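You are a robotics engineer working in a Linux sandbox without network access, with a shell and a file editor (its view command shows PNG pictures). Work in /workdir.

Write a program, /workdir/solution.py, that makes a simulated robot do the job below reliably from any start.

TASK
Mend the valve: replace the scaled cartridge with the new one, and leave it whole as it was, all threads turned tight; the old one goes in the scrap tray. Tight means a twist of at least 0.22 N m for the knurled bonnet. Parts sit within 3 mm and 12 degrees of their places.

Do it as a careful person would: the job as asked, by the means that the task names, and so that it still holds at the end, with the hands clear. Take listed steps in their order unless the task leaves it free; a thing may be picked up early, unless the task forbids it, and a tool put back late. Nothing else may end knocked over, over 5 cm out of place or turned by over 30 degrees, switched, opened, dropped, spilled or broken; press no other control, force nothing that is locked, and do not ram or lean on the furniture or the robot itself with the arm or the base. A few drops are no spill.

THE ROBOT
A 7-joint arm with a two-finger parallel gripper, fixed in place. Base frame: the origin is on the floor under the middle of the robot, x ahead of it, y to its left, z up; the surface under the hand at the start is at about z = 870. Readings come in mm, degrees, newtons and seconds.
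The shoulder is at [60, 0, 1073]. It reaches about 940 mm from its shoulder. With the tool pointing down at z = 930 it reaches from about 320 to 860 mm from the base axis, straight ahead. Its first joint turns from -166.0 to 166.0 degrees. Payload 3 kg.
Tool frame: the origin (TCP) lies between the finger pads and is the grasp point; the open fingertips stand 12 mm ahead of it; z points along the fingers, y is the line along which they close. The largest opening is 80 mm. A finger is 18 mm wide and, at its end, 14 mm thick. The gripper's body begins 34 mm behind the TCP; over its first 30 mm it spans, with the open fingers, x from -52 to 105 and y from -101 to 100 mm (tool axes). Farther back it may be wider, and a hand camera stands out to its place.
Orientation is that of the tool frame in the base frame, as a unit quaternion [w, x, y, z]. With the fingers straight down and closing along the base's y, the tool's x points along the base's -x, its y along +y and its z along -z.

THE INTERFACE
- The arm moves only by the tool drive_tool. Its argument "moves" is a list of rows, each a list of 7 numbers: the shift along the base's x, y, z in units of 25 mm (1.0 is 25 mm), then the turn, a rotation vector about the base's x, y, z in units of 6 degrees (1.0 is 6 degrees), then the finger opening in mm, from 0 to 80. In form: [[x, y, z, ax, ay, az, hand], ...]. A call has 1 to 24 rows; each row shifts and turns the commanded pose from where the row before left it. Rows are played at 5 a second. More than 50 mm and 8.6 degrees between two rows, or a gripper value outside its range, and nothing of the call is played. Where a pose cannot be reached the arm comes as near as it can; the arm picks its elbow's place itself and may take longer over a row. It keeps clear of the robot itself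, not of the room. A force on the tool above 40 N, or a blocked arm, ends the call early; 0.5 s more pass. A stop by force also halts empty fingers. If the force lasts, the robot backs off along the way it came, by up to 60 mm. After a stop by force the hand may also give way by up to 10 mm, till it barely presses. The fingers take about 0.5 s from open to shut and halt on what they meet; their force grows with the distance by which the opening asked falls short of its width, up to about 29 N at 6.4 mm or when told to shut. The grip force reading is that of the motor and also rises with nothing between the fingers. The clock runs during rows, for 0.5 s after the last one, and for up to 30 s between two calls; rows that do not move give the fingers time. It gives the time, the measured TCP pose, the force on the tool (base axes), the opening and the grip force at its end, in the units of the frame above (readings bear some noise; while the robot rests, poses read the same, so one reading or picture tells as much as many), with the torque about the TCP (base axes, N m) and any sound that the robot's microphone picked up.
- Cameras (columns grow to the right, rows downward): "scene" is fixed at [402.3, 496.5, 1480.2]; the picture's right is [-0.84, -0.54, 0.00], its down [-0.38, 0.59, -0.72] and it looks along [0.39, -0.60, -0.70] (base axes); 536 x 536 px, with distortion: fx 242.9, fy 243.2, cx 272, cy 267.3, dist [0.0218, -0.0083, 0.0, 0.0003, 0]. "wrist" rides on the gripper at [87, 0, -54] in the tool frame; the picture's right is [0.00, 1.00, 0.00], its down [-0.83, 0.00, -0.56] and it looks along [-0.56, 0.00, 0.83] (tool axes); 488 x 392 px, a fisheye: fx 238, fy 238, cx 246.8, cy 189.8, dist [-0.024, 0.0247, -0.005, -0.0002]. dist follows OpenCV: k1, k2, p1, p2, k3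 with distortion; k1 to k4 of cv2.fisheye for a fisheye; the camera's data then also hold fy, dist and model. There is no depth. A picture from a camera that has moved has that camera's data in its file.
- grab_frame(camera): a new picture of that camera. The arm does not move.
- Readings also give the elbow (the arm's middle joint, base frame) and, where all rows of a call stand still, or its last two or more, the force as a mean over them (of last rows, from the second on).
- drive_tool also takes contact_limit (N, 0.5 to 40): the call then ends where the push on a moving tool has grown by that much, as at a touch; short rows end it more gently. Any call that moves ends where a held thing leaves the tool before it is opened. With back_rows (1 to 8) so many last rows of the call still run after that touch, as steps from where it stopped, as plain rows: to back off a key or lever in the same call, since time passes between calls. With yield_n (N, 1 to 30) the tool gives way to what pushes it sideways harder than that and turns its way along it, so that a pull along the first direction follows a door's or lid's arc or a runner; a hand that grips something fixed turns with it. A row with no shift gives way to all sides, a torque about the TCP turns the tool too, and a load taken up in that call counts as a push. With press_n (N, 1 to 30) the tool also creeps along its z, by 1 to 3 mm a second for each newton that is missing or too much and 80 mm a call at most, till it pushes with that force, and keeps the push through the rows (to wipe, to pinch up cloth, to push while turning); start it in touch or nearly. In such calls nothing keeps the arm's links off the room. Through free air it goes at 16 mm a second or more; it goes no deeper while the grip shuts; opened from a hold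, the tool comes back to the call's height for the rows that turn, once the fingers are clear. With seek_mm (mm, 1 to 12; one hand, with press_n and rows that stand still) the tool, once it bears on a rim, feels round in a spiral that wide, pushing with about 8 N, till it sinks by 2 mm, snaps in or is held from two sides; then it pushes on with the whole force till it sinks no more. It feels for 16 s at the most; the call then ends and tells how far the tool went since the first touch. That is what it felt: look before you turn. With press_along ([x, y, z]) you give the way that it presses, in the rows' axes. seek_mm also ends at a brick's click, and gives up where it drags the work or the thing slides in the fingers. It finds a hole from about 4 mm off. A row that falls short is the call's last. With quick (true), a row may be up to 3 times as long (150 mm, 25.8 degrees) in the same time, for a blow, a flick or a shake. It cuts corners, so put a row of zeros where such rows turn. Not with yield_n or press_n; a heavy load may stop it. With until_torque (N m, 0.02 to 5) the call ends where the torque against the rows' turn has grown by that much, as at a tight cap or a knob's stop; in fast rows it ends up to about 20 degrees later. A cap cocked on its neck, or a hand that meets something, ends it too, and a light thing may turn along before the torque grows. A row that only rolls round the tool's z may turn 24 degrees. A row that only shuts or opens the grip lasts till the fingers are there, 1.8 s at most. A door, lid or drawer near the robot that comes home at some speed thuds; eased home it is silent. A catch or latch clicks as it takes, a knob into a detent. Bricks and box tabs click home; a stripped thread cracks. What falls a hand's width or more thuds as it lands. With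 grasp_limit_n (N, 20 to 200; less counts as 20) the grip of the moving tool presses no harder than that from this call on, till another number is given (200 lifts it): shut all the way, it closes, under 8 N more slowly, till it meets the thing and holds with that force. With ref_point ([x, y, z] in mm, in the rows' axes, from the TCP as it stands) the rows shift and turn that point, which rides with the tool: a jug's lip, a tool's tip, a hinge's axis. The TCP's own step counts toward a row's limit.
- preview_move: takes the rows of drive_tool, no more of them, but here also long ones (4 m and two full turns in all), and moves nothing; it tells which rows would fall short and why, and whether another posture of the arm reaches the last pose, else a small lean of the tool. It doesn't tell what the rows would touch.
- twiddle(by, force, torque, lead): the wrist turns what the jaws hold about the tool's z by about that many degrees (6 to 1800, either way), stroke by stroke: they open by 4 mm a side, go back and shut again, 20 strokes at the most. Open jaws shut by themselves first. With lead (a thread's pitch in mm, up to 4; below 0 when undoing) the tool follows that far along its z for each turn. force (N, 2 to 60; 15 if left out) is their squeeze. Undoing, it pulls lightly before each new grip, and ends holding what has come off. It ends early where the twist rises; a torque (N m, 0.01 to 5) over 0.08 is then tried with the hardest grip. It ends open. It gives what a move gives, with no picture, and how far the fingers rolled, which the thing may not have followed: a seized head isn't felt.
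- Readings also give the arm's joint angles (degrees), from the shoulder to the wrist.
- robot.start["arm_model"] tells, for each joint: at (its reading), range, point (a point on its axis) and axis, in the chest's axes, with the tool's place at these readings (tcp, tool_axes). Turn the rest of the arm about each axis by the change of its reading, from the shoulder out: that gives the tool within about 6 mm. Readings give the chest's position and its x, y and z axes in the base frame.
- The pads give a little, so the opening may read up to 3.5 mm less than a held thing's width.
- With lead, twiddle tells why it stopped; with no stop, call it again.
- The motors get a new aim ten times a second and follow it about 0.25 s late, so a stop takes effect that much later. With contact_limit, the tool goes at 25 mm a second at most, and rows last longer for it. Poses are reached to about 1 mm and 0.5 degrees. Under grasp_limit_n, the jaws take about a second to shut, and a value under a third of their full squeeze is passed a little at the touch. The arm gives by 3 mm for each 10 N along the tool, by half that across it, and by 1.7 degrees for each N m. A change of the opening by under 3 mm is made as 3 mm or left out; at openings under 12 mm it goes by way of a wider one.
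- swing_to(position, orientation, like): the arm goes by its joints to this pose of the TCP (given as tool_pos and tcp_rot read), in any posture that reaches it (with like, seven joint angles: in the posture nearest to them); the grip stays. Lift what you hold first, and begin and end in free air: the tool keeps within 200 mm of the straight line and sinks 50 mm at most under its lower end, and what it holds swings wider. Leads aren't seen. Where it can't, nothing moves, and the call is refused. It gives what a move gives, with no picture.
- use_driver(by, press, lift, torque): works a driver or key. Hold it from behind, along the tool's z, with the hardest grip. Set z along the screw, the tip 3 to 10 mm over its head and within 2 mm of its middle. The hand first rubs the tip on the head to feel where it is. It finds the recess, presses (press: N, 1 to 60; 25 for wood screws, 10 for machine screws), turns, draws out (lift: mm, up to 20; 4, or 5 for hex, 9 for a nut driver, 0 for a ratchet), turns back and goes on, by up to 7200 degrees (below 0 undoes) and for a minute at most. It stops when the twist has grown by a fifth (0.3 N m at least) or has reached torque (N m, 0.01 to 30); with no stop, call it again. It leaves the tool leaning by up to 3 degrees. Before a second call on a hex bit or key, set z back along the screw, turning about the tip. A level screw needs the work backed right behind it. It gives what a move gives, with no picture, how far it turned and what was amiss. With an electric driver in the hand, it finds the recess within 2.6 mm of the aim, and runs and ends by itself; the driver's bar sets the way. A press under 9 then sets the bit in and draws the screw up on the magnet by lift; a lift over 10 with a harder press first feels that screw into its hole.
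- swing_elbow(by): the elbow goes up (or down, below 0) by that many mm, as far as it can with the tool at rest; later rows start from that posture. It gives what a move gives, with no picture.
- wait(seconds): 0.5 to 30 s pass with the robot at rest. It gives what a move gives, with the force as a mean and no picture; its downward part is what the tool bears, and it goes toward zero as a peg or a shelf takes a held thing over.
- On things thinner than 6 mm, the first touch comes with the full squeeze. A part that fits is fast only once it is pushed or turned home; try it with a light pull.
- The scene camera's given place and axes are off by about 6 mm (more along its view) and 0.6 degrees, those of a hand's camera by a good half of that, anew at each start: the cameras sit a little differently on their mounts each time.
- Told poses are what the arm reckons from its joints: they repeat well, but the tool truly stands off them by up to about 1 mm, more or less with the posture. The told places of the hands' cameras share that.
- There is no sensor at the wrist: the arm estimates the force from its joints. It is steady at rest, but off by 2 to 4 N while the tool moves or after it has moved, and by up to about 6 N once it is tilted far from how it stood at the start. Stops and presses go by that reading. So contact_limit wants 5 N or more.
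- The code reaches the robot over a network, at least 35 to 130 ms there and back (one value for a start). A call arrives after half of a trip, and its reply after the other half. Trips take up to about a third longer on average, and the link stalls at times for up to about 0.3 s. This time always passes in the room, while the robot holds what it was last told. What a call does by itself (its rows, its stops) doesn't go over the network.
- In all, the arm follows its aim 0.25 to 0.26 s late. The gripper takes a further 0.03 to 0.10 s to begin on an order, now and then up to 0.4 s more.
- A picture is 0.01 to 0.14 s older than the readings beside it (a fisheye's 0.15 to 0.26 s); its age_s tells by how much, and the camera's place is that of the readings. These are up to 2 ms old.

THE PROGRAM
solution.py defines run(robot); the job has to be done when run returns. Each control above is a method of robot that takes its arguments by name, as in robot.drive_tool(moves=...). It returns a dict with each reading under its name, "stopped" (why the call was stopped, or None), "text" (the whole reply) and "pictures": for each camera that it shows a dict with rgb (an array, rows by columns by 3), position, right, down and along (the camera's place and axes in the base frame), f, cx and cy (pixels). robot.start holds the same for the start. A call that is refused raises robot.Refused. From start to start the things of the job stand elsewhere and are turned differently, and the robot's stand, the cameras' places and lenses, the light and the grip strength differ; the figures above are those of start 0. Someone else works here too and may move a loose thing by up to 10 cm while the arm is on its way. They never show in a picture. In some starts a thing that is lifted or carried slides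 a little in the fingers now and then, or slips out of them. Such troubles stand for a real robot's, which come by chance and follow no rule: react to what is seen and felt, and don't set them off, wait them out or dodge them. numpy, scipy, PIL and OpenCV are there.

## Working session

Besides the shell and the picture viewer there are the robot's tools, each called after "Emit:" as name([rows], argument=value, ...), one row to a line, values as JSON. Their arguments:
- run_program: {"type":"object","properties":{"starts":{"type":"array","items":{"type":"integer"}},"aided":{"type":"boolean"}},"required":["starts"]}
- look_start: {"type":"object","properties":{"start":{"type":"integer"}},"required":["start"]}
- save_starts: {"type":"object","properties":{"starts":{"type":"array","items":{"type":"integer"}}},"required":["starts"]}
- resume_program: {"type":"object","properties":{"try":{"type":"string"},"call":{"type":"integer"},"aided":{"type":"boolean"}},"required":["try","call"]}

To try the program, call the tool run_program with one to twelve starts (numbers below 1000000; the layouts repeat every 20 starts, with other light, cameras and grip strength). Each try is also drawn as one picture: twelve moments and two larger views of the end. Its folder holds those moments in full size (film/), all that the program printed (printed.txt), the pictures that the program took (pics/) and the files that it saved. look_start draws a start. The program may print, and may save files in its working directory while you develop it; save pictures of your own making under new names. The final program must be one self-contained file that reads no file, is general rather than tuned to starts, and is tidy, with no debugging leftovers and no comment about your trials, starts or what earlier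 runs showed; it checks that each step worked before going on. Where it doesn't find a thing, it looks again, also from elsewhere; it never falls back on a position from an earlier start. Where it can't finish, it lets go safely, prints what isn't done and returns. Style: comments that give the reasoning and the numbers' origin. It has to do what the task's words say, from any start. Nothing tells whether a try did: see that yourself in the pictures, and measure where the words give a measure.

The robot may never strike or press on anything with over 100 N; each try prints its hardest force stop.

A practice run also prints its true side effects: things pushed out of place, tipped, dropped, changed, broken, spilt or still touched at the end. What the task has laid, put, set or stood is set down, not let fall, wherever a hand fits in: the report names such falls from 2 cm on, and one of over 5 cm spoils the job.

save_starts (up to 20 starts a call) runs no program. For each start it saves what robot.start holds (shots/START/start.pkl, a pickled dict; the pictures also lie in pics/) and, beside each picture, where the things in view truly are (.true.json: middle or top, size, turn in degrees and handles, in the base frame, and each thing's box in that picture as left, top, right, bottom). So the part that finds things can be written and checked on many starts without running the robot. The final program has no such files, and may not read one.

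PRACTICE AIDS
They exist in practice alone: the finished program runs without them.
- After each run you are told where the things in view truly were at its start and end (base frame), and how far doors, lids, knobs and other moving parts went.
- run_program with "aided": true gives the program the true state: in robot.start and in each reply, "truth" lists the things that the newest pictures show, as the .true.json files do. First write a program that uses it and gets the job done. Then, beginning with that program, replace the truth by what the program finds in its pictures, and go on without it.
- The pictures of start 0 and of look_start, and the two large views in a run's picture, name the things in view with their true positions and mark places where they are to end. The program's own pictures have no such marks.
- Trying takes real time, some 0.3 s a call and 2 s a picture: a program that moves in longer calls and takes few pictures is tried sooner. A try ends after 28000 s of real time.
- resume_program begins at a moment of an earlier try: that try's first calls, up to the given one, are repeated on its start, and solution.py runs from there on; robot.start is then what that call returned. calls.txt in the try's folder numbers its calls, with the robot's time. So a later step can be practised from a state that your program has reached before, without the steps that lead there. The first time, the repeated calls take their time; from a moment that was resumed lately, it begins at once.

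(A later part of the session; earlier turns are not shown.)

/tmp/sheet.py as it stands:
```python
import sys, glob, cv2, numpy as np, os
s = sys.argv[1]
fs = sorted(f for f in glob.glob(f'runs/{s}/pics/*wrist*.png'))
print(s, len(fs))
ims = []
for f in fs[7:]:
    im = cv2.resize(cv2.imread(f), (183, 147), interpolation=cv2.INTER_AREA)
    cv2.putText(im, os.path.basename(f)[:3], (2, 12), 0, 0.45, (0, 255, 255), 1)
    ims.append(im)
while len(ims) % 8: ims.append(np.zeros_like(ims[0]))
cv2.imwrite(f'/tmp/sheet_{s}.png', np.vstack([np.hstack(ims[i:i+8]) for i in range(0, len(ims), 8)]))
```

View /tmp/sheet_039_start210.png

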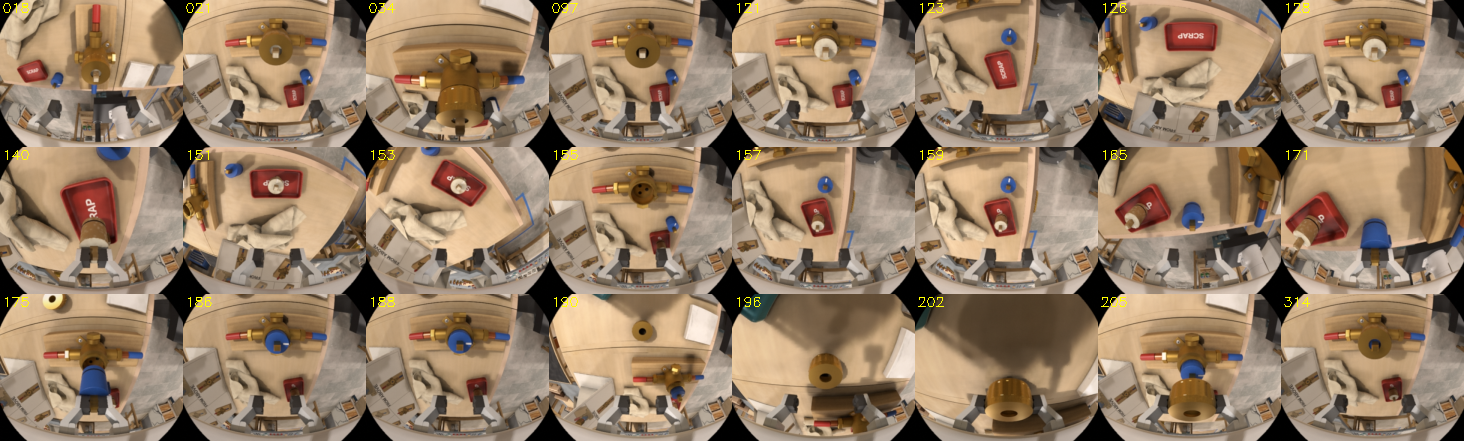

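View /tmp/sheet_039_start211.png

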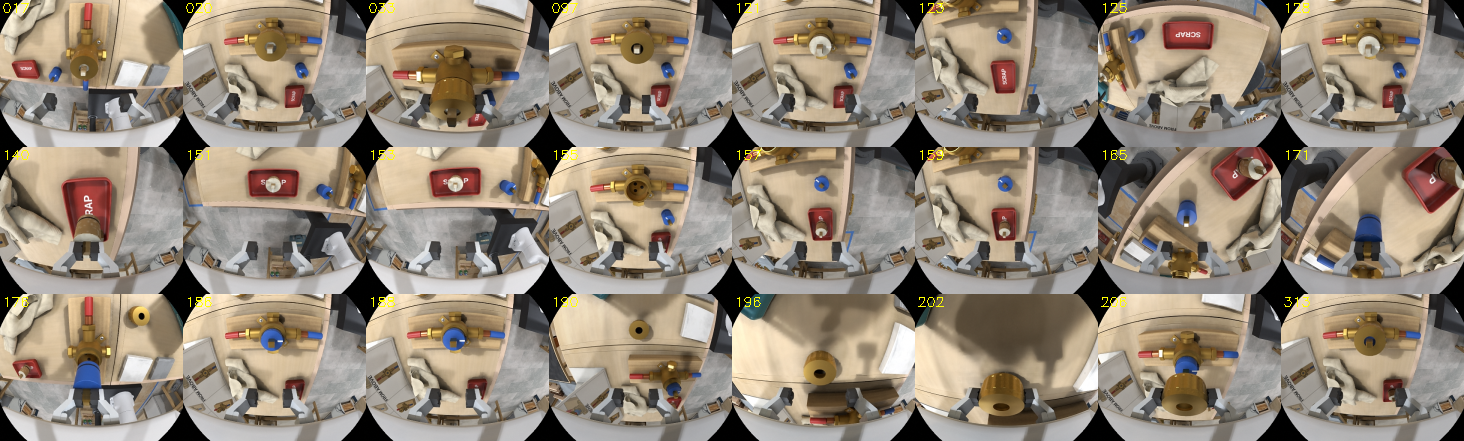

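View /tmp/sheet_039_start213.png

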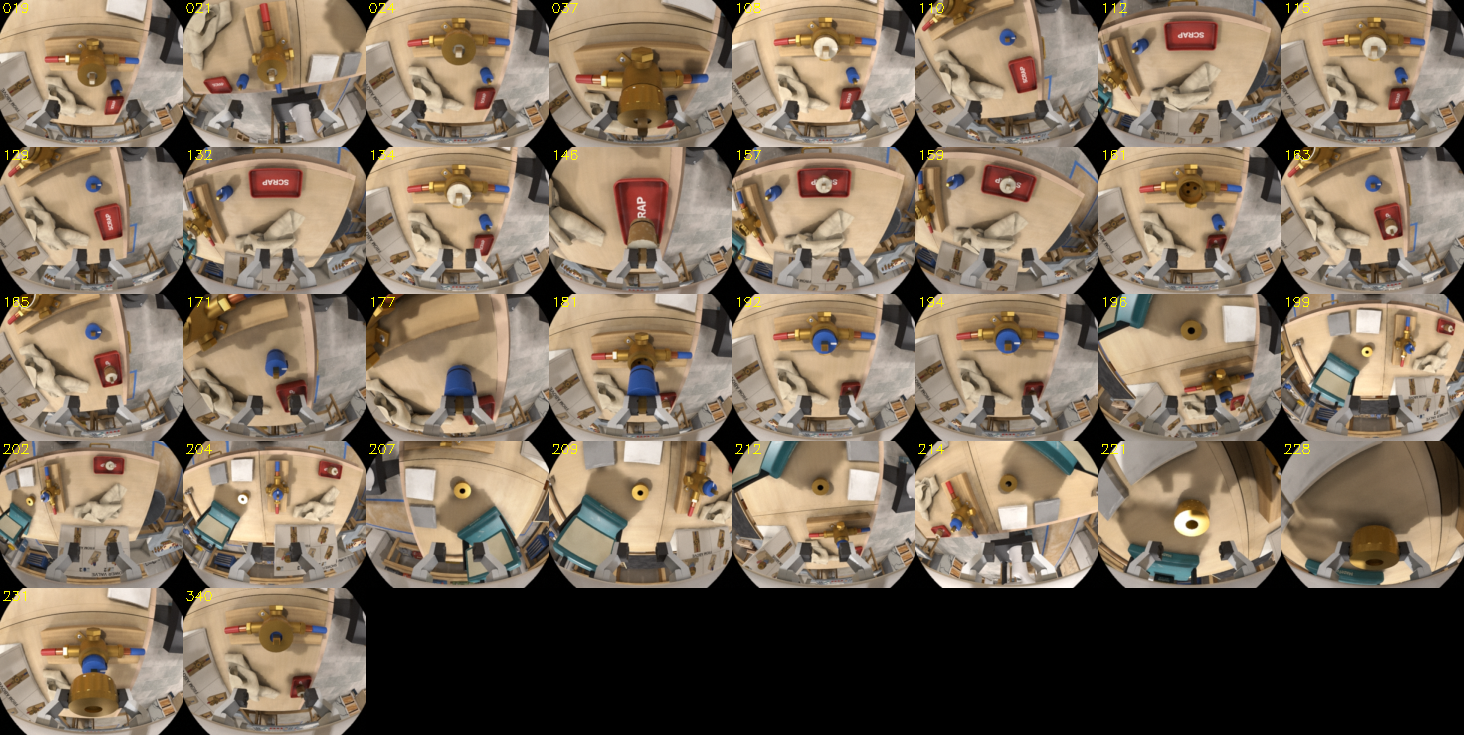

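View /tmp/sheet_039_start214.png

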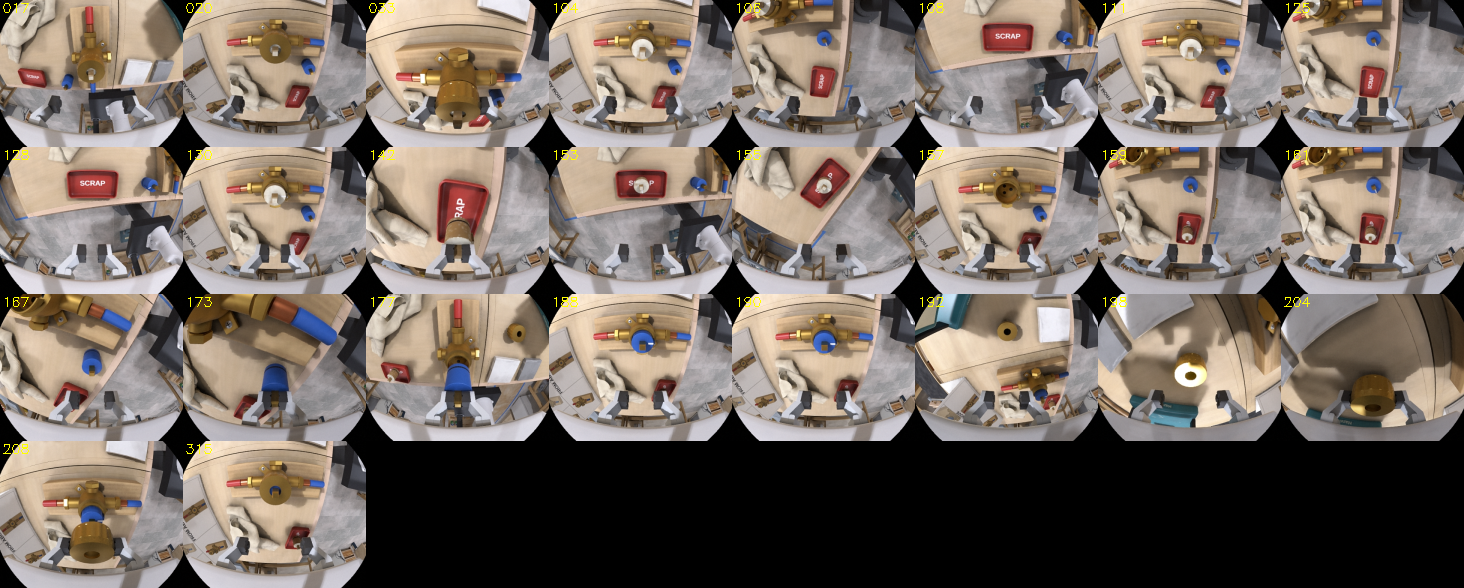

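View /tmp/sheet_039_start217.png

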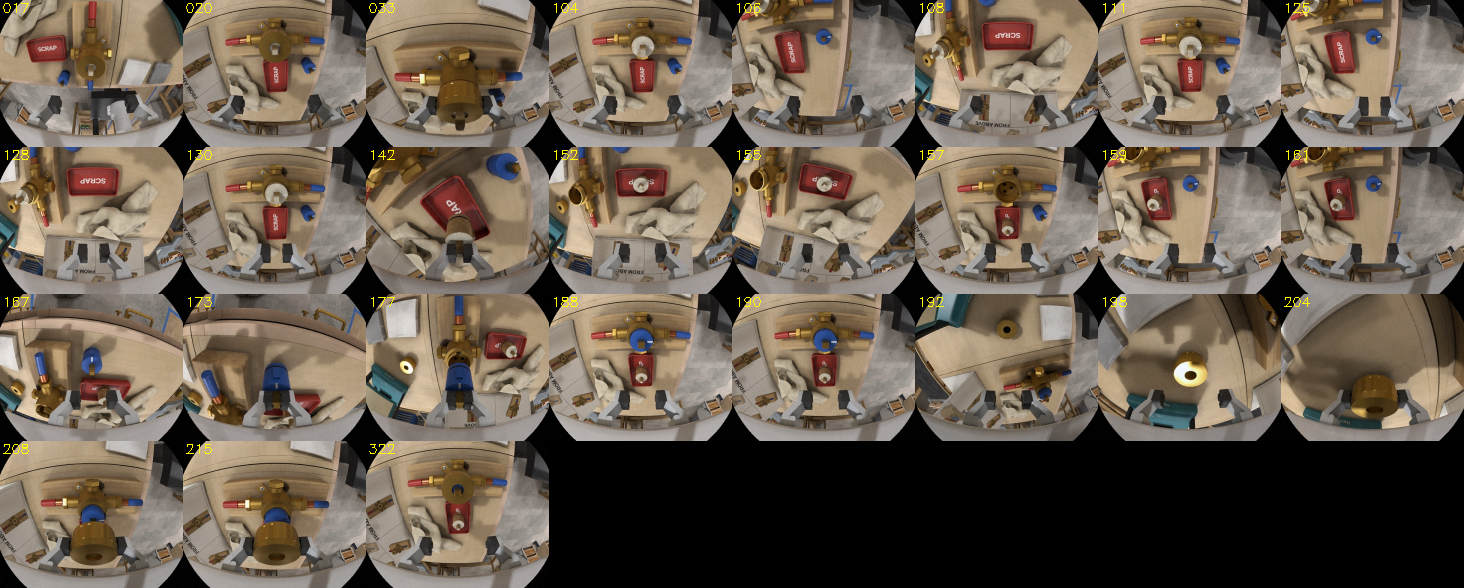

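Emit:
run_program(starts=[220,221,222,223,224,225,226,227,228,229], aided=false)

```text
start 220: the program ran to its end; ended at 341 s after 262 calls; force stops 0; side effects: none; picture: runs/040_start220/film.png
truly, at the start (base frame, mm): new cartridge middle [543.0, 295.0, 900.0], turned -101.0 degrees; knurled bonnet middle [655.0, 175.0, 973.0], turned -90.0 degrees; scaled cartridge middle [654.0, 175.0, 972.0], turned -90.0 degrees; tray top [659.0, 311.0, 874.0], turned -108.0 degrees; stone sample middle [570.0, 19.0, 878.0], turned -96.0 degrees; shower valve middle [655.0, 175.0, 920.0], turned -90.0 degrees; stone sample middle [571.0, -112.0, 878.0], turned -90.0 degrees
truly, at the end (base frame, mm): new cartridge middle [653.0, 176.0, 972.0], turned -90.0 degrees; knurled bonnet middle [654.0, 176.0, 973.0], turned -30.0 degrees; scaled cartridge middle [655.0, 311.0, 904.0], turned -120.0 degrees; tray top [659.0, 311.0, 874.0], turned -108.0 degrees; shower valve middle [654.0, 176.0, 920.0], turned -90.0 degrees; scrap tray middle [659.0, 311.0, 881.0], turned -108.0 degrees; canvas drop cloth middle [767.0, 395.0, 891.0], its own corners [[745.0, 403.0, 872.0], [823.0, 271.0, 871.0], [761.0, 344.0, 928.0], [662.0, 531.0, 872.0]], 17% lying open; stone sample middle [570.0, 19.0, 878.0], turned -96.0 degrees; flood light head middle [808.0, -145.0, 1023.0], turned to 0.0 degrees (shut 0.0, open 60.0)
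truly, parts that move: flood light head turns from 0 (shut) to 60 (open) degrees: 0 at the start, 0 to 0 on the way, 0 at the end; island cabinet drawer slides from 0 (shut) to 400 (open) mm: 0 at the start, 0 to 0 on the way, 0 at the end; drawer cabinet drawer slides from 0 (shut) to 400 (open) mm: 0 at the start, 0 to 0 on the way, 0 at the end
The bonnet is tight, at 0.47 N m.
The valve is mended.

start 221: the program ran to its end; ended at 400 s after 296 calls; force stops 0; side effects: none; picture: runs/040_start221/film.png
truly, at the start (base frame, mm): new cartridge middle [628.0, 366.0, 900.0], turned -61.0 degrees; knurled bonnet middle [605.0, 175.0, 973.0], turned -90.0 degrees; scaled cartridge middle [604.0, 175.0, 972.0], turned -90.0 degrees; tray top [504.0, 424.0, 874.0], turned -82.0 degrees; shower valve middle [605.0, 175.0, 920.0], turned -90.0 degrees; stone sample middle [520.0, 19.0, 878.0], turned -96.0 degrees; stone sample middle [521.0, -112.0, 878.0], turned -90.0 degrees; scrap tray middle [504.0, 424.0, 881.0], turned -82.0 degrees
truly, at the end (base frame, mm): new cartridge middle [604.0, 176.0, 972.0], turned -90.0 degrees; knurled bonnet middle [605.0, 176.0, 973.0], turned 45.0 degrees; scaled cartridge middle [504.0, 424.0, 904.0], turned -90.0 degrees; tray top [504.0, 424.0, 874.0], turned -82.0 degrees; shower valve middle [605.0, 176.0, 920.0], turned -90.0 degrees; canvas drop cloth middle [717.0, 395.0, 891.0], its own corners [[695.0, 403.0, 872.0], [773.0, 271.0, 871.0], [713.0, 348.0, 930.0], [612.0, 531.0, 872.0]], 17% lying open; stone sample middle [520.0, 19.0, 878.0], turned -96.0 degrees; scrap tray middle [504.0, 424.0, 881.0], turned -82.0 degrees; flood light head middle [758.0, -145.0, 1023.0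], turned to 0.0 degrees (shut 0.0, open 60.0)
truly, parts that move: flood light head turns from 0 (shut) to 60 (open) degrees: 0 at the start, 0 to 0 on the way, 0 at the end; island cabinet drawer slides from 0 (shut) to 400 (open) mm: 0 at the start, 0 to 0 on the way, 0 at the end; drawer cabinet drawer slides from 0 (shut) to 400 (open) mm: 0 at the start, 0 to 0 on the way, 0 at the end; flood light switch turns from 0 (shut) to 50 (open) degrees: -0 at the start, -0 to -0 on the way, -0 at the end
Trouble: the part slipped out of the fingers.
The bonnet is tight, at 0.56 N m.
The valve is mended.

start 222: the program ran to its end; ended at 667 s after 438 calls; force stops 0; side effects: none; picture: runs/040_start222/film.png
truly, at the start (base frame, mm): new cartridge middle [529.0, 326.0, 900.0], turned 5.0 degrees; knurled bonnet middle [605.0, 225.0, 973.0], turned -90.0 degrees; scaled cartridge middle [604.0, 225.0, 972.0], turned -90.0 degrees; tray top [508.0, 467.0, 874.0], turned -84.0 degrees; flood light head middle [758.0, -94.0, 1023.0], turned to 0.0 degrees (shut 0.0, open 60.0); stone sample middle [521.0, -62.0, 878.0], turned -90.0 degrees; stone sample middle [520.0, 70.0, 878.0], turned -96.0 degrees; flood light switch middle [797.0, -218.0, 915.0], turned to -0.0 degrees (shut 0.0, open 50.0); hammer middle [720.0, -350.0, 886.0], turned -175.0 degrees; flood light middle [808.0, -136.0, 955.0], turned -130.0 degrees
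truly, at the end (base frame, mm): new cartridge middle [603.0, 226.0, 972.0], turned -90.0 degrees; knurled bonnet middle [604.0, 226.0, 973.0], turned -59.0 degrees; scaled cartridge middle [506.0, 467.0, 904.0], turned -90.0 degrees; tray top [508.0, 467.0, 874.0], turned -84.0 degrees; shower valve middle [604.0, 226.0, 920.0], turned -90.0 degrees; canvas drop cloth middle [716.0, 445.0, 890.0], its own corners [[694.0, 453.0, 871.0], [772.0, 321.0, 871.0], [709.0, 393.0, 923.0], [612.0, 581.0, 872.0]], 17% lying open; stone sample middle [520.0, 70.0, 878.0], turned -96.0 degrees; scrap tray middle [508.0, 467.0, 881.0], turned -84.0 degrees; flood light head middle [758.0, -94.0, 1023.0], turned to 0.0 degrees (shut 0.0, open 60.0); shower valve leaflet middle [937.0, 405.0, 1003.0], turned -93.0 degrees
truly, parts that move: flood light head turns from 0 (shut) to 60 (open) degrees: 0 at the start, 0 to 0 on the way, 0 at the end; flood light switch turns from 0 (shut) to 50 (open) degrees: -0 at the start, -0 to -0 on the way, -0 at the end; island cabinet drawer slides from 0 (shut) to 400 (open) mm: 0 at the start, 0 to 0 on the way, 0 at the end; drawer cabinet drawer slides from 0 (shut) to 400 (open) mm: 0 at the start, 0 to 0 on the way, 0 at the end
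Trouble: the part slipped out of the fingers.
Trouble: the part slipped out of the fingers.
Trouble: the part slipped out of the fingers.
Trouble: the bonnet has moved.
The bonnet is tight, at 0.56 N m.
The valve is mended.

start 223: the program ran to its end; ended at 359 s after 269 calls; force stops 0; side effects: none; picture: runs/040_start223/film.png
truly, at the start (base frame, mm): new cartridge middle [475.0, 367.0, 900.0], turned 118.0 degrees; knurled bonnet middle [605.0, 225.0, 973.0], turned -90.0 degrees; scaled cartridge middle [604.0, 225.0, 972.0], turned -90.0 degrees; tray top [502.0, 505.0, 874.0], turned -84.0 degrees; shower valve middle [605.0, 225.0, 920.0], turned -90.0 degrees; stone sample middle [520.0, 69.0, 878.0], turned -96.0 degrees; stone sample middle [521.0, -62.0, 878.0], turned -90.0 degrees
truly, at the end (base frame, mm): new cartridge middle [603.0, 226.0, 972.0], turned -90.0 degrees; knurled bonnet middle [605.0, 226.0, 973.0], turned -49.0 degrees; scaled cartridge middle [501.0, 505.0, 904.0], turned -90.0 degrees; tray top [502.0, 505.0, 874.0], turned -84.0 degrees; shower valve middle [605.0, 226.0, 920.0], turned -90.0 degrees; canvas drop cloth middle [717.0, 445.0, 891.0], its own corners [[695.0, 453.0, 872.0], [773.0, 321.0, 871.0], [711.0, 394.0, 928.0], [612.0, 581.0, 872.0]], 17% lying open; stone sample middle [520.0, 69.0, 878.0], turned -96.0 degrees; scrap tray middle [502.0, 505.0, 881.0], turned -84.0 degrees; flood light head middle [758.0, -95.0, 1023.0], turned to 0.0 degrees (shut 0.0, open 60.0); shower valve leaflet middle [927.0, 409.0, 1003.0], turned -88.0 degrees
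truly, parts that move: flood light head turns from 0 (shut) to 60 (open) degrees: 0 at the start, 0 to 0 on the way, 0 at the end; island cabinet drawer slides from 0 (shut) to 400 (open) mm: 0 at the start, 0 to 0 on the way, 0 at the end; drawer cabinet drawer slides from 0 (shut) to 400 (open) mm: 0 at the start, 0 to 0 on the way, 0 at the end; flood light switch turns from 0 (shut) to 50 (open) degrees: -0 at the start, -0 to -0 on the way, -0 at the end
The bonnet is tight, at 0.77 N m.
The valve is mended.

start 224: the program ran to its end; ended at 1153 s after 577 calls; force stops 0; side effects: wj scaled was dropped, not set down; picture: runs/040_start224/film.png
truly, at the start (base frame, mm): new cartridge middle [609.0, 330.0, 900.0], turned -98.0 degrees; knurled bonnet middle [655.0, 225.0, 973.0], turned -90.0 degrees; scaled cartridge middle [654.0, 225.0, 972.0], turned -90.0 degrees; tray top [545.0, 438.0, 874.0], turned -91.0 degrees; stone sample middle [571.0, -62.0, 878.0], turned -90.0 degrees; flood light head middle [808.0, -95.0, 1023.0], turned to 0.0 degrees (shut 0.0, open 60.0); stone sample middle [570.0, 69.0, 878.0], turned -96.0 degrees; hammer middle [770.0, -350.0, 886.0], turned -175.0 degrees
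truly, at the end (base frame, mm): new cartridge middle [654.0, 226.0, 972.0], turned -90.0 degrees; knurled bonnet middle [655.0, 225.0, 973.0], turned -47.0 degrees; scaled cartridge middle [575.0, 291.0, 888.0], turned -104.0 degrees; tray top [545.0, 438.0, 874.0], turned -91.0 degrees; shower valve middle [655.0, 225.0, 920.0], turned -90.0 degrees; stone sample middle [570.0, 69.0, 878.0], turned -96.0 degrees; flood light head middle [808.0, -95.0, 1023.0], turned to 0.0 degrees (shut 0.0, open 60.0); canvas drop cloth middle [767.0, 445.0, 891.0], its own corners [[745.0, 453.0, 872.0], [823.0, 321.0, 871.0], [761.0, 394.0, 928.0], [662.0, 581.0, 872.0]], 17% lying open; scrap tray middle [545.0, 438.0, 881.0], turned -91.0 degrees
truly, parts that move: flood light head turns from 0 (shut) to 60 (open) degrees: 0 at the start, 0 to 0 on the way, 0 at the end; island cabinet drawer slides from 0 (shut) to 400 (open) mm: 0 at the start, 0 to 0 on the way, 0 at the end; drawer cabinet drawer slides from 0 (shut) to 400 (open) mm: 0 at the start, 0 to 0 on the way, 0 at the end
Trouble: the part slipped out of the fingers.
Trouble: there is no room for the hand to take the old cartridge.
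Trouble: there is no room for the hand to take the old cartridge.
Trouble: there is no room for the hand to take the old cartridge.
Trouble: there is no room for the hand to take the old cartridge.
The bonnet is tight, at 0.46 N m.
Trouble: there is no room for the hand to take the old cartridge.
Trouble: there is no room for the hand to take the old cartridge.
Trouble: there is no room for the hand to take the old cartridge.
Trouble: the old cartridge was not found.
Trouble: the old cartridge was not found.
Not done: put the old cartridge in the tray.

start 225: the program ran to its end; ended at 413 s after 296 calls; force stops 0; side effects: none; picture: runs/040_start225/film.png
truly, at the start (base frame, mm): new cartridge middle [531.0, 319.0, 900.0], turned -159.0 degrees; knurled bonnet middle [605.0, 225.0, 973.0], turned -90.0 degrees; scaled cartridge middle [604.0, 225.0, 972.0], turned -90.0 degrees; tray top [520.0, 462.0, 874.0], turned -112.0 degrees; stone sample middle [520.0, 69.0, 878.0], turned -96.0 degrees; stone sample middle [521.0, -62.0, 878.0], turned -90.0 degrees; shower valve middle [605.0, 225.0, 920.0], turned -90.0 degrees; flood light head middle [758.0, -95.0, 1023.0], turned to 0.0 degrees (shut 0.0, open 60.0)
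truly, at the end (base frame, mm): new cartridge middle [603.0, 225.0, 972.0], turned -91.0 degrees; knurled bonnet middle [604.0, 225.0, 973.0], turned 17.0 degrees; scaled cartridge middle [519.0, 463.0, 904.0], turned -90.0 degrees; tray top [520.0, 462.0, 874.0], turned -112.0 degrees; shower valve middle [604.0, 225.0, 920.0], turned -90.0 degrees; canvas drop cloth middle [717.0, 445.0, 891.0], its own corners [[695.0, 453.0, 872.0], [773.0, 321.0, 871.0], [711.0, 394.0, 928.0], [612.0, 581.0, 872.0]], 17% lying open; stone sample middle [520.0, 69.0, 878.0], turned -96.0 degrees; scrap tray middle [520.0, 462.0, 881.0], turned -112.0 degrees; flood light head middle [758.0, -95.0, 1023.0], turned to 0.0 degrees (shut 0.0, open 60.0)
truly, parts that move: flood light head turns from 0 (shut) to 60 (open) degrees: 0 at the start, 0 to 0 on the way, 0 at the end; island cabinet drawer slides from 0 (shut) to 400 (open) mm: 0 at the start, 0 to 0 on the way, 0 at the end; drawer cabinet drawer slides from 0 (shut) to 400 (open) mm: 0 at the start, 0 to 0 on the way, 0 at the end; flood light switch turns from 0 (shut) to 50 (open) degrees: -0 at the start, -0 to -0 on the way, -0 at the end
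Trouble: the bonnet has moved.
The bonnet is tight, at 0.41 N m.
The valve is mended.

start 226: the program ran to its end; ended at 350 s after 264 calls; force stops 0; side effects: none; picture: runs/040_start226/film.png
truly, at the start (base frame, mm): new cartridge middle [687.0, 312.0, 900.0], turned 139.0 degrees; knurled bonnet middle [705.0, 225.0, 973.0], turned -90.0 degrees; tray top [621.0, 493.0, 874.0], turned -106.0 degrees
truly, at the end (base frame, mm): new cartridge middle [704.0, 227.0, 972.0], turned -92.0 degrees; knurled bonnet middle [706.0, 226.0, 973.0], turned -11.0 degrees; scaled cartridge middle [620.0, 493.0, 904.0], turned -90.0 degrees; tray top [621.0, 493.0, 874.0], turned -106.0 degrees; shower valve middle [706.0, 226.0, 920.0], turned -89.0 degrees; stone sample middle [620.0, 69.0, 878.0], turned -96.0 degrees; canvas drop cloth middle [817.0, 445.0, 891.0], its own corners [[795.0, 453.0, 872.0], [873.0, 321.0, 871.0], [811.0, 394.0, 928.0], [712.0, 581.0, 872.0]], 17% lying open; scrap tray middle [621.0, 493.0, 881.0], turned -106.0 degrees; shower valve leaflet middle [1003.0, 420.0, 1003.0], turned -89.0 degrees; flood light head middle [858.0, -95.0, 1023.0], turned to 0.0 degrees (shut 0.0, open 60.0)
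truly, parts that move: flood light head turns from 0 (shut) to 60 (open) degrees: 0 at the start, 0 to 0 on the way, 0 at the end; island cabinet drawer slides from 0 (shut) to 400 (open) mm: 0 at the start, 0 to 0 on the way, 0 at the end; drawer cabinet drawer slides from 0 (shut) to 400 (open) mm: 0 at the start, 0 to 0 on the way, 0 at the end
The bonnet is tight, at 0.60 N m.
The valve is mended.

start 227: the program ran to its end; ended at 358 s after 262 calls; force stops 0; side effects: none; picture: runs/040_start227/film.png
truly, at the start (base frame, mm): new cartridge middle [501.0, 280.0, 900.0], turned -85.0 degrees; knurled bonnet middle [605.0, 175.0, 973.0], turned -90.0 degrees; scaled cartridge middle [604.0, 175.0, 972.0], turned -90.0 degrees; tray top [496.0, 404.0, 874.0], turned -92.0 degrees; shower valve middle [605.0, 175.0, 920.0], turned -90.0 degrees; scrap tray middle [496.0, 404.0, 881.0], turned -92.0 degrees; stone sample middle [520.0, 19.0, 878.0], turned -96.0 degrees
truly, at the end (base frame, mm): new cartridge middle [603.0, 175.0, 972.0], turned -90.0 degrees; knurled bonnet middle [604.0, 175.0, 973.0], turned -45.0 degrees; scaled cartridge middle [495.0, 404.0, 904.0], turned -90.0 degrees; tray top [497.0, 404.0, 874.0], turned -92.0 degrees; shower valve middle [604.0, 175.0, 920.0], turned -90.0 degrees; canvas drop cloth middle [717.0, 395.0, 891.0], its own corners [[695.0, 403.0, 872.0], [773.0, 271.0, 871.0], [711.0, 344.0, 928.0], [612.0, 531.0, 872.0]], 17% lying open; stone sample middle [520.0, 19.0, 878.0], turned -96.0 degrees; scrap tray middle [497.0, 404.0, 881.0], turned -92.0 degrees; shower valve leaflet middle [902.0, 396.0, 1003.0], turned -91.0 degrees; flood light head middle [758.0, -145.0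, 1023.0], turned to 0.0 degrees (shut 0.0, open 60.0)
truly, parts that move: flood light head turns from 0 (shut) to 60 (open) degrees: 0 at the start, 0 to 0 on the way, 0 at the end; island cabinet drawer slides from 0 (shut) to 400 (open) mm: 0 at the start, 0 to 0 on the way, 0 at the end; drawer cabinet drawer slides from 0 (shut) to 400 (open) mm: 0 at the start, 0 to 0 on the way, 0 at the end
The bonnet is tight, at 0.54 N m.
The valve is mended.

start 228: the program ran to its end; ended at 400 s after 295 calls; force stops 0; side effects: none; picture: runs/040_start228/film.png
truly, at the start (base frame, mm): new cartridge middle [466.0, 183.0, 900.0], turned -112.0 degrees; knurled bonnet middle [605.0, 75.0, 973.0], turned -90.0 degrees; scaled cartridge middle [604.0, 75.0, 972.0], turned -90.0 degrees; tray top [516.0, 293.0, 874.0], turned -99.0 degrees; stone sample middle [520.0, -80.0, 878.0], turned -96.0 degrees; flood light head middle [758.0, -244.0, 1023.0], turned to 0.0 degrees (shut 0.0, open 60.0); stone sample middle [521.0, -212.0, 878.0], turned -90.0 degrees; shower valve middle [605.0, 75.0, 920.0], turned -90.0 degrees; flood light middle [808.0, -286.0, 955.0], turned -130.0 degrees
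truly, at the end (base frame, mm): new cartridge middle [604.0, 76.0, 972.0], turned -90.0 degrees; knurled bonnet middle [605.0, 76.0, 973.0], turned -43.0 degrees; scaled cartridge middle [514.0, 292.0, 904.0], turned -105.0 degrees; tray top [516.0, 293.0, 874.0], turned -99.0 degrees; shower valve middle [605.0, 76.0, 920.0], turned -90.0 degrees; canvas drop cloth middle [717.0, 295.0, 891.0], its own corners [[694.0, 303.0, 872.0], [772.0, 171.0, 871.0], [711.0, 245.0, 928.0], [612.0, 431.0, 872.0]], 17% lying open; scrap tray middle [516.0, 293.0, 881.0], turned -99.0 degrees; stone sample middle [520.0, -80.0, 878.0], turned -96.0 degrees; flood light head middle [758.0, -244.0, 1023.0], turned to 0.0 degrees (shut 0.0, open 60.0)
truly, parts that move: flood light head turns from 0 (shut) to 60 (open) degrees: 0 at the start, 0 to 0 on the way, 0 at the end; island cabinet drawer slides from 0 (shut) to 400 (open) mm: 0 at the start, 0 to 0 on the way, 0 at the end; drawer cabinet drawer slides from 0 (shut) to 400 (open) mm: 0 at the start, 0 to 0 on the way, 0 at the end
Trouble: the new cartridge has moved.
The bonnet is tight, at 0.71 N m.
The valve is mended.

start 229: the program ran to its end; ended at 414 s after 296 calls; force stops 0; side effects: none; picture: runs/040_start229/film.png
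truly, at the start (base frame, mm): new cartridge middle [461.0, 286.0, 900.0], turned 35.0 degrees; knurled bonnet middle [555.0, 175.0, 973.0], turned -90.0 degrees; scaled cartridge middle [554.0, 175.0, 972.0], turned -90.0 degrees; tray top [471.0, 421.0, 874.0], turned -82.0 degrees; scrap tray middle [471.0, 421.0, 881.0], turned -82.0 degrees; shower valve middle [555.0, 175.0, 920.0], turned -90.0 degrees; stone sample middle [470.0, 19.0, 878.0], turned -96.0 degrees
truly, at the end (base frame, mm): new cartridge middle [554.0, 175.0, 972.0], turned -90.0 degrees; knurled bonnet middle [555.0, 175.0, 973.0], turned -42.0 degrees; scaled cartridge middle [470.0, 422.0, 904.0], turned -90.0 degrees; tray top [471.0, 421.0, 874.0], turned -82.0 degrees; shower valve middle [555.0, 175.0, 920.0], turned -90.0 degrees; canvas drop cloth middle [667.0, 395.0, 891.0], its own corners [[645.0, 403.0, 872.0], [723.0, 271.0, 871.0], [661.0, 344.0, 928.0], [562.0, 531.0, 872.0]], 17% lying open; stone sample middle [470.0, 19.0, 878.0], turned -96.0 degrees; scrap tray middle [471.0, 421.0, 881.0], turned -82.0 degrees; shower valve leaflet middle [881.0, 360.0, 1003.0], turned -84.0 degrees; flood light head middle [708.0, -145.0, 1023.0], turned to 0.0 degrees (shut 0.0, open 60.0)
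truly, parts that move: flood light head turns from 0 (shut) to 60 (open) degrees: 0 at the start, 0 to 0 on the way, 0 at the end; island cabinet drawer slides from 0 (shut) to 400 (open) mm: 0 at the start, 0 to 0 on the way, 0 at the end; drawer cabinet drawer slides from 0 (shut) to 400 (open) mm: 0 at the start, 0 to 0 on the way, 0 at the end; flood light switch turns from 0 (shut) to 50 (open) degrees: -0 at the start, -0 to -0 on the way, -0 at the end
Trouble: the part slipped out of the fingers.
The bonnet is tight, at 0.41 N m.
The valve is mended.
```

```bash
cd /workdir && python3 /tmp/sheet.py 040_start224 && python3 /tmp/sheet.py 040_start222 && sed -n 95,175p runs/040_start224/calls.txt | tr '\n' ';' && cat mk.sh && cat src/z_dev.py && ls
```

```text
040_start224 159
040_start222 78
95 140.7 s drive_tool;96 141.9 s drive_tool;97 143.5 s drive_tool;98 143.7 s preview_move;99 145.0 s drive_tool;100 146.2 s drive_tool;101 147.2 s drive_tool;102 148.4 s drive_tool;103 149.8 s drive_tool;104 149.9 s grab_frame;105 151.4 s drive_tool;106 154.6 s drive_tool;107 154.7 s grab_frame;108 157.1 s drive_tool;109 157.2 s grab_frame;110 159.0 s drive_tool;111 159.1 s grab_frame;112 161.5 s drive_tool;113 162.5 s drive_tool;114 162.6 s grab_frame;115 165.8 s drive_tool;116 165.9 s grab_frame;117 169.1 s drive_tool;118 169.2 s grab_frame;119 172.4 s drive_tool;120 172.5 s grab_frame;121 178.8 s drive_tool;122 179.8 s drive_tool;123 179.9 s grab_frame;124 183.2 s drive_tool;125 183.2 s grab_frame;126 184.7 s drive_tool;127 187.9 s drive_tool;128 188.0 s grab_frame;129 190.6 s drive_tool;130 190.7 s grab_frame;131 192.6 s drive_tool;132 192.7 s grab_frame;133 195.3 s drive_tool;134 196.3 s drive_tool;135 196.4 s grab_frame;136 199.6 s drive_tool;137 199.7 s grab_frame;138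 202.9 s drive_tool;139 203.0 s grab_frame;140 206.2 s drive_tool;141 206.3 s grab_frame;142 220.4 s drive_tool;143 221.4 s drive_tool;144 222.6 s drive_tool;145 225.3 s drive_tool;146 226.3 s drive_tool;147 226.4 s grab_frame;148 228.4 s drive_tool;149 228.5 s grab_frame;150 231.7 s drive_tool;151 231.8 s grab_frame;152 236.7 s drive_tool;153 236.8 s grab_frame;154 240.0 s drive_tool;155 240.1 s grab_frame;156 243.3 s drive_tool;157 243.4 s grab_frame;158 246.6 s drive_tool;159 246.7 s grab_frame;160 259.5 s drive_tool;161 260.5 s drive_tool;162 261.7 s drive_tool;163 264.3 s drive_tool;164 265.3 s drive_tool;165 265.4 s grab_frame;166 267.5 s drive_tool;167 267.6 s grab_frame;168 270.8 s drive_tool;169 270.9 s grab_frame;170 275.8 s drive_tool;171 275.8 s grab_frame;172 279.1 s drive_tool;173 279.1 s grab_frame;174 282.4 s drive_tool;175 282.5 s grab_frame;#!/bin/sh
# mk.sh [final | drop keys...]
cd /workdir
if [ "$1" = final ]; then cat src/a_vision.py src/b_arm.py src/c_job.py > solution.py; else cat src/a_vision.py src/b_arm.py src/c_job.py src/z_dev.py > solution.py; echo "DROPS = '$*'.split()" >> solution.py; fi
python3 -c "import solution"


# ---- development harness (not part of the final program)
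import pickle, sys, traceback
_run = run
_log = None
def LOG(*a):
    print(*a, file=_log); _log.flush()
def _f(x):
    if isinstance(x, Fit): return f'Fit({_f(x.pose)} sup {x.support:.2f})'
    if isinstance(x, Pose): return f'<{np.round(x.at,1).tolist()} yaw {x.yaw:.1f} lean {x.lean:.1f}>'
    if isinstance(x, Part): return x.name
    if isinstance(x, Grasp): return 'Grasp'+_f(x.tool)+f' h {heading_of(x.tool):.0f}'
    if isinstance(x, (float, np.floating)): return f'{x:.2f}'
    if isinstance(x, np.ndarray): return str(np.round(x).tolist())
    if isinstance(x, (int, str, bool, type(None))): return str(x)
    return '.'
class Proxy:
    def __init__(s, r):
        s.r = r; s.start = r.start; s.Refused = r.Refused; s.T = {}; s.n = 0; s.last = r.start; s.job = None; s.calls = 0
    def __getattr__(s, name):
        def call(**k):
            r = getattr(s.r, name)(**k); s.calls += 1
            for x in r.get('truth', []): s.T[x['name']] = x
            tr = ' '.join(f"{n[0].upper()}{[int(v) for v in s.T[n]['centre']]}{s.T[n]['yaw']:.0f}/{s.T[n]['tilt']}".replace(' ', '') for n in ('knurled bonnet', 'scaled cartridge', 'new cartridge') if n in s.T)
            if 'shower valve' in s.T: tr += f" V{[int(v) for v in s.T['shower valve']['centre']]}{s.T['shower valve']['yaw']:.0f}".replace(', ', ',')
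            if name == 'grab_frame':
                s.n += 1; j = s.job
                pickle.dump(dict(pic=r['pictures']['wrist'], truth=dict(s.T), mount=(j.mount.at, j.mount.axes), tool=(j.arm.pose.at, j.arm.pose.axes), valve=j.valve and (j.valve.at, j.valve.axes), held=j.held and (j.held.part.name, j.held.grip.at, j.held.grip.axes), who=sys._getframe(3).f_code.co_name, w=j.arm.reading['grip_width']), open(f'{s.n:02d}.pkl', 'wb'))
                LOG(f'#{s.calls} PIC {s.n}', tr)
            elif 'tool_pos' in r:
                s.last = r; w, x, y, z = r['tcp_rot']; P = Pose(r['tool_pos'], Rotation.from_quat([x, y, z, w]).as_matrix())
                LOG(f"#{s.calls} t{r['t']} {len(k.get('moves', []))}r", ','.join(a[:5] for a in k if a != 'moves'), r['tool_pos'], f'h{heading_of(P):.1f} l{180-P.lean:.1f} F', r['ft_force'], 'Mz', r['moment'][2], 'w', r['grip_width'], tr, (r['stopped'] or '')[:70])
            return r
        return call
def _wrap(cls, name):
    f = getattr(cls, name)
    def g(self, *a, **k):
        LOG('>>', name, *map(_f, a))
        try: r = f(self, *a, **k)
        except Mishap as m: LOG('!!', name, m); raise
        extra = ''
        if name in ('check_grip', 'close_on') and self.held: extra = 'grip ' + _f(self.held.grip) + str(np.round(self.held.grip.axes[:, 2], 3)) + ' part ' + _f(self.held_pose())
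        if name in ('bring_over_valve', 'look_at_valve', 'get_bearings'): extra = 'valve ' + _f(self.valve)
        if name == 'get_bearings': extra += ' mount ' + str(np.round(self.mount.at, 1))
        if name == 'look_at_tray': extra = _f(self.tray)
        LOG('<<', name, _f(r), extra); return r
    g.__name__ = name; setattr(cls, name, g)
for _n in ('get_bearings look_at_valve is_home examine locate look_at_tray check_grip handiest close_on pick set_down park feed loosen pull_off unscrew screw_down tighten take_off_bonnet scrap_old_cartridge fit_new_cartridge put_on_bonnet recover stand_up bring_over_valve check_scrap lay_in_tray').split():
    if hasattr(Job, _n): _wrap(Job, _n)
_fit = fit
def fit(*a, **k):
    r = _fit(*a, **k)
    who = sys._getframe(1).f_code.co_name
    if who in ('check_grip', 'bring_over_valve', 'pick', 'find_standing', 'find_fallen'): LOG('     fit', who, _f(r))
    return r
_init = Job.__init__
def _init2(self, robot):
    _init(self, robot); robot.job = self
Job.__init__ = _init2
_cal = calibrate
def calibrate(*a):
    r = _cal(*a); LOG('<< calibrate', _f(r)); return r
_hov = height_on_valve
def height_on_valve(*a):
    r = _hov(*a); LOG('<< height_on_valve', _f(a[2]), _f(r)); return r
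_tia = tray_is_at
def tray_is_at(view, tray):
    r = _tia(view, tray); LOG('<< tray_is_at', bool(r)); return r
DROPS = ()
_goto = Arm.goto
def _dropping_goto(self, *targets, step=45.0):
    j = _proxy.job
    key = j.held and (j.held.part.name[0] + ('2' if j.held.part is BONNET and j.unscrewed == THREAD else ''))
    mode = [m for m in _todo if key and m.rstrip('tT') == key]
    if mode and len(targets) > 4 and apart(targets[0].at, targets[-1].at) > 50:
        _todo.remove(mode[0]); k = int(_rng.uniform(0, 1) * len(targets))
        if mode[0][-1] in 'tT':
            k = int(_rng.uniform(.5, 1) * len(targets)) if key in 'ob' else int(_rng.uniform(0, .4) * len(targets))
            _goto(self, *targets[:k + 1], step=step); p = self.pose
            p = p.shifted(z=25 if mode[0][-1] == 't' else 70); _goto(self, p, step=25)
            rows = []
            with suppress(Mishap): _goto(self, hand(p.at, heading_of(p), _rng.uniform(42, 55)), step=25)
        else:
            rows = self.rows(self.way(targets[:k + 3], step, 8))
            for r in rows[-3:]: r[6] = self.gripped + 10
        rows += [[0, 0, 0, 0, 0, 0, self.gripped + (22 if key in 'on' else 10)]] * 3
        LOG('DROP', key, k); print('DROP', mode[0])
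        for i in range(0, len(rows), 24): self.reading = self.robot.drive_tool(moves=rows[i:i + 24])
        self.play([np.zeros(6)] * 4)
    return _goto(self, *targets, step=step)
Arm.goto = _dropping_goto
_pick = Job.pick
def _dropping_pick(self, part, pose, grasp):
    _pick(self, part, pose, grasp)
    for m in _todo:
        if ':' in m and m[0] == part.name[0].upper() and m[1:].split(':')[1] == str(_proxy.start_id):
            _todo.remove(m); self.arm.rise(float(m[1:].split(':')[0]) - 8, rest=2); LOG('DROP', m); print('DROP', m)
            self.arm.reading = self.robot.drive_tool(moves=[[0, 0, 0, 0, 0, 0, self.arm.gripped + 22]] * 4); self.arm.play([np.zeros(6)] * 4)
Job.pick = _dropping_pick
_pull = Job.pull_off
def _dropping_pull(self):
    r = _pull(self)
    for m in _todo:
        if r and m[0] == 'U':
            _todo.remove(m); self.arm.rise(float(m[1:]), step=20); LOG('DROP', m); print('DROP', m)
            self.arm.reading = self.robot.drive_tool(moves=[[0, 0, 0, 0, 0, 0, self.arm.gripped + 22]] * 4); self.arm.play([np.zeros(6)] * 4)
    return r
Job.pull_off = _dropping_pull
GUIDED = False
_leads = leads
def leads(part, views, earlier, centre):
    found = list(islice(_leads(part, views, earlier, centre), 6))
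    t = _proxy.T.get({'o': 'scaled cartridge', 'n': 'new cartridge', 'b': 'knurled bonnet'}[part.name[0]])
    LOG('LEADS', part.name, [np.round(p).tolist() for p in found], 'truth', t and t['centre'])
    return iter([np.array(t['centre'])] if GUIDED and views is not earlier else found)
def run(robot):
    global _proxy, _log, _rng, _todo
    _rng = np.random.default_rng(int(abs(robot.start['tool_pos'][0]) * 10) + int(robot.start['pictures']['wrist']['rgb'][100].sum()))
    _todo = list(DROPS)
    _log = open('log.txt', 'w')
    _proxy = Proxy(robot)
    _proxy.start_id = next((int(t['centre'][1]) for t in robot.start.get('truth', []) if t['name'] == 'new cartridge'), 0)
    _run(_proxy)
a.png
aided.py
b.png
body.py
exp1.py
final_v1.py
final_v2.py
g0.pkl
g1.pkl
g1.py
g2.py
g3.py
geo.py
handv.py
lg.sh
lib.py
m_scene0.png
m_scene1.png
m_wrist0.png
m_wrist1.png
mk.sh
mont.py
mounts.pkl
o0.txt
o1.txt
pics
runs
shots
solution.py
src
src_v1
src_v2
src_v3
src_v4
start0
t1.py
t10.py
t11.py
t12.py
t13.py
t14.py
t15.py
t16.py
t17.py
t18.py
t19.py
t2.py
t20.py
t21.py
t22.py
t23.py
t24.py
t25.py
t26.py
t27.py
t28.py
t29.py
t3.py
t30.py
t31.py
t32.py
t33.py
t34.py
t35.py
t36.py
t37.py
t4.py
t5.py
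t6.py
t7.py
t8.py
t9.py
tab.py
trayitems.pkl
```

View /workdir/runs/040_start224/film.png

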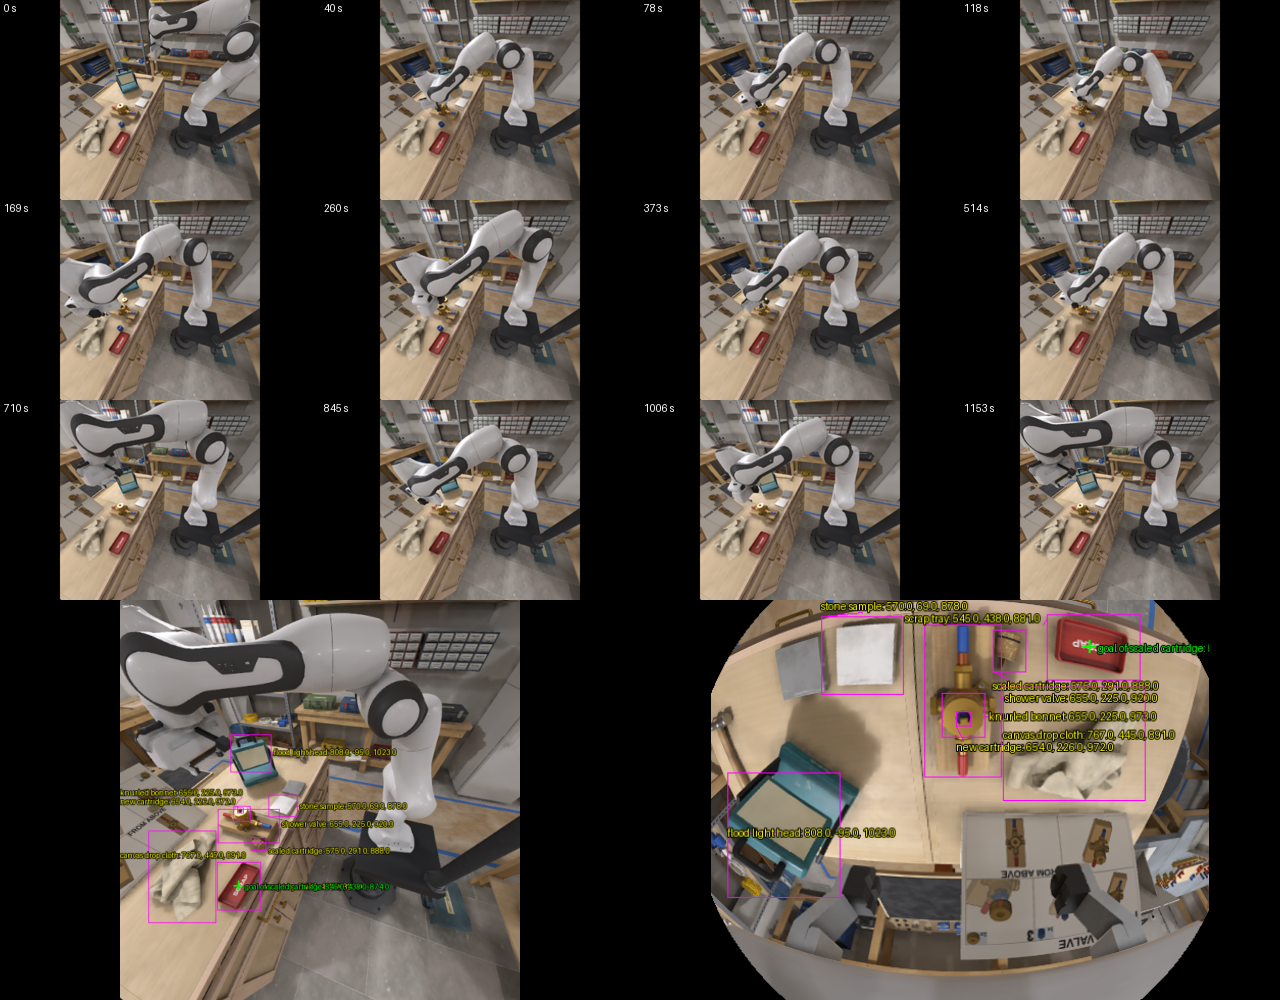

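```bash
cd /workdir && ls runs/040_start224/pics | grep png | head -40 | tr '\n' ' '; python3 - <<'EOF'
import cv2, numpy as np, glob
def m(ns, out):
    ims=[]
    for n in ns:
        f=glob.glob(f'runs/040_start224/pics/{n:03d}_wrist.png')[0]
        im=cv2.imread(f); cv2.putText(im,str(n),(4,16),0,0.6,(0,255,255),2); ims.append(im)
    cv2.imwrite(out,np.vstack([np.hstack(ims[i:i+3]) for i in range(0,len(ims),3)]))
m([104,107,135,137,139,141],'/tmp/v224.png')
EOF
sed -n 70,100p runs/040_start224/calls.txt | tr '\n' ';'
```

```text
000_scene.png 000_wrist.png 002_wrist.png 004_wrist.png 007_wrist.png 009_wrist.png 012_wrist.png 015_wrist.png 017_wrist.png 020_wrist.png 033_wrist.png 102_wrist.png 104_wrist.png 106_wrist.png 109_wrist.png 126_wrist.png 129_wrist.png 131_wrist.png 134_wrist.png 137_wrist.png 139_wrist.png 142_wrist.png 144_wrist.png 148_wrist.png 150_wrist.png 153_wrist.png 156_wrist.png 158_wrist.png 161_wrist.png 163_wrist.png 166_wrist.png 168_wrist.png 175_wrist.png 177_wrist.png 179_wrist.png 182_wrist.png 184_wrist.png 186_wrist.png 188_wrist.png 195_wrist.png 70 105.3 s drive_tool;71 106.5 s drive_tool;72 107.7 s drive_tool;73 109.0 s preview_move;74 110.2 s drive_tool;75 113.4 s drive_tool;76 114.4 s drive_tool;77 117.5 s drive_tool;78 118.8 s drive_tool;79 119.8 s drive_tool;80 122.0 s drive_tool;81 123.4 s drive_tool;82 125.4 s drive_tool;83 125.5 s grab_frame;84 127.2 s drive_tool;85 127.3 s grab_frame;86 130.7 s drive_tool;87 130.8 s grab_frame;88 134.2 s drive_tool;89 134.3 s grab_frame;90 134.5 s preview_move;91 135.7 s drive_tool;92 136.9 s drive_tool;93 138.1 s drive_tool;94 138.9 s drive_tool;95 140.7 s drive_tool;96 141.9 s drive_tool;97 143.5 s drive_tool;98 143.7 s preview_move;99 145.0 s drive_tool;100 146.2 s drive_tool;Traceback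 (most recent call last):
  File "<stdin>", line 8, in <module>
  File "<stdin>", line 5, in m
IndexError: list index out of range
```

View /tmp/v224.png

```text
The path /tmp/v224.png does not exist. Please provide a valid path.
```

```bash
cd /workdir && python3 - <<'EOF'
import cv2, numpy as np, glob
def m(ns, out):
    ims=[]
    for n in ns:
        f=glob.glob(f'runs/040_start224/pics/{n:03d}_wrist.png')[0]
        im=cv2.imread(f); cv2.putText(im,str(n),(4,16),0,0.6,(0,255,255),2); ims.append(im)
    cv2.imwrite(out,np.vstack([np.hstack(ims[i:i+3]) for i in range(0,len(ims),3)]))
m([109,126,161,163,166,168],'/tmp/v224.png')
EOF
cat lg.sh; ls -la runs | tail -30 | head -5
```

```text
#!/bin/sh
# lg.sh run 'from' 'to' : compact log excerpt
awk "/$2/,/$3/" runs/$1/log.txt | sed -E 's/, /,/g; s/stopped in row/STOP/; s/: the .*//' | cut -c1-${4:-170}
drwxr-xr-x   4 agent agent 4096 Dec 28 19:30 032_start205
drwxr-xr-x   4 agent agent 4096 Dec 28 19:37 033_start202
drwxr-xr-x   4 agent agent 4096 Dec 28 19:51 034_start202
drwxr-xr-x   4 agent agent 4096 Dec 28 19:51 034_start204
drwxr-xr-x   4 agent agent 4096 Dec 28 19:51 034_start205
```

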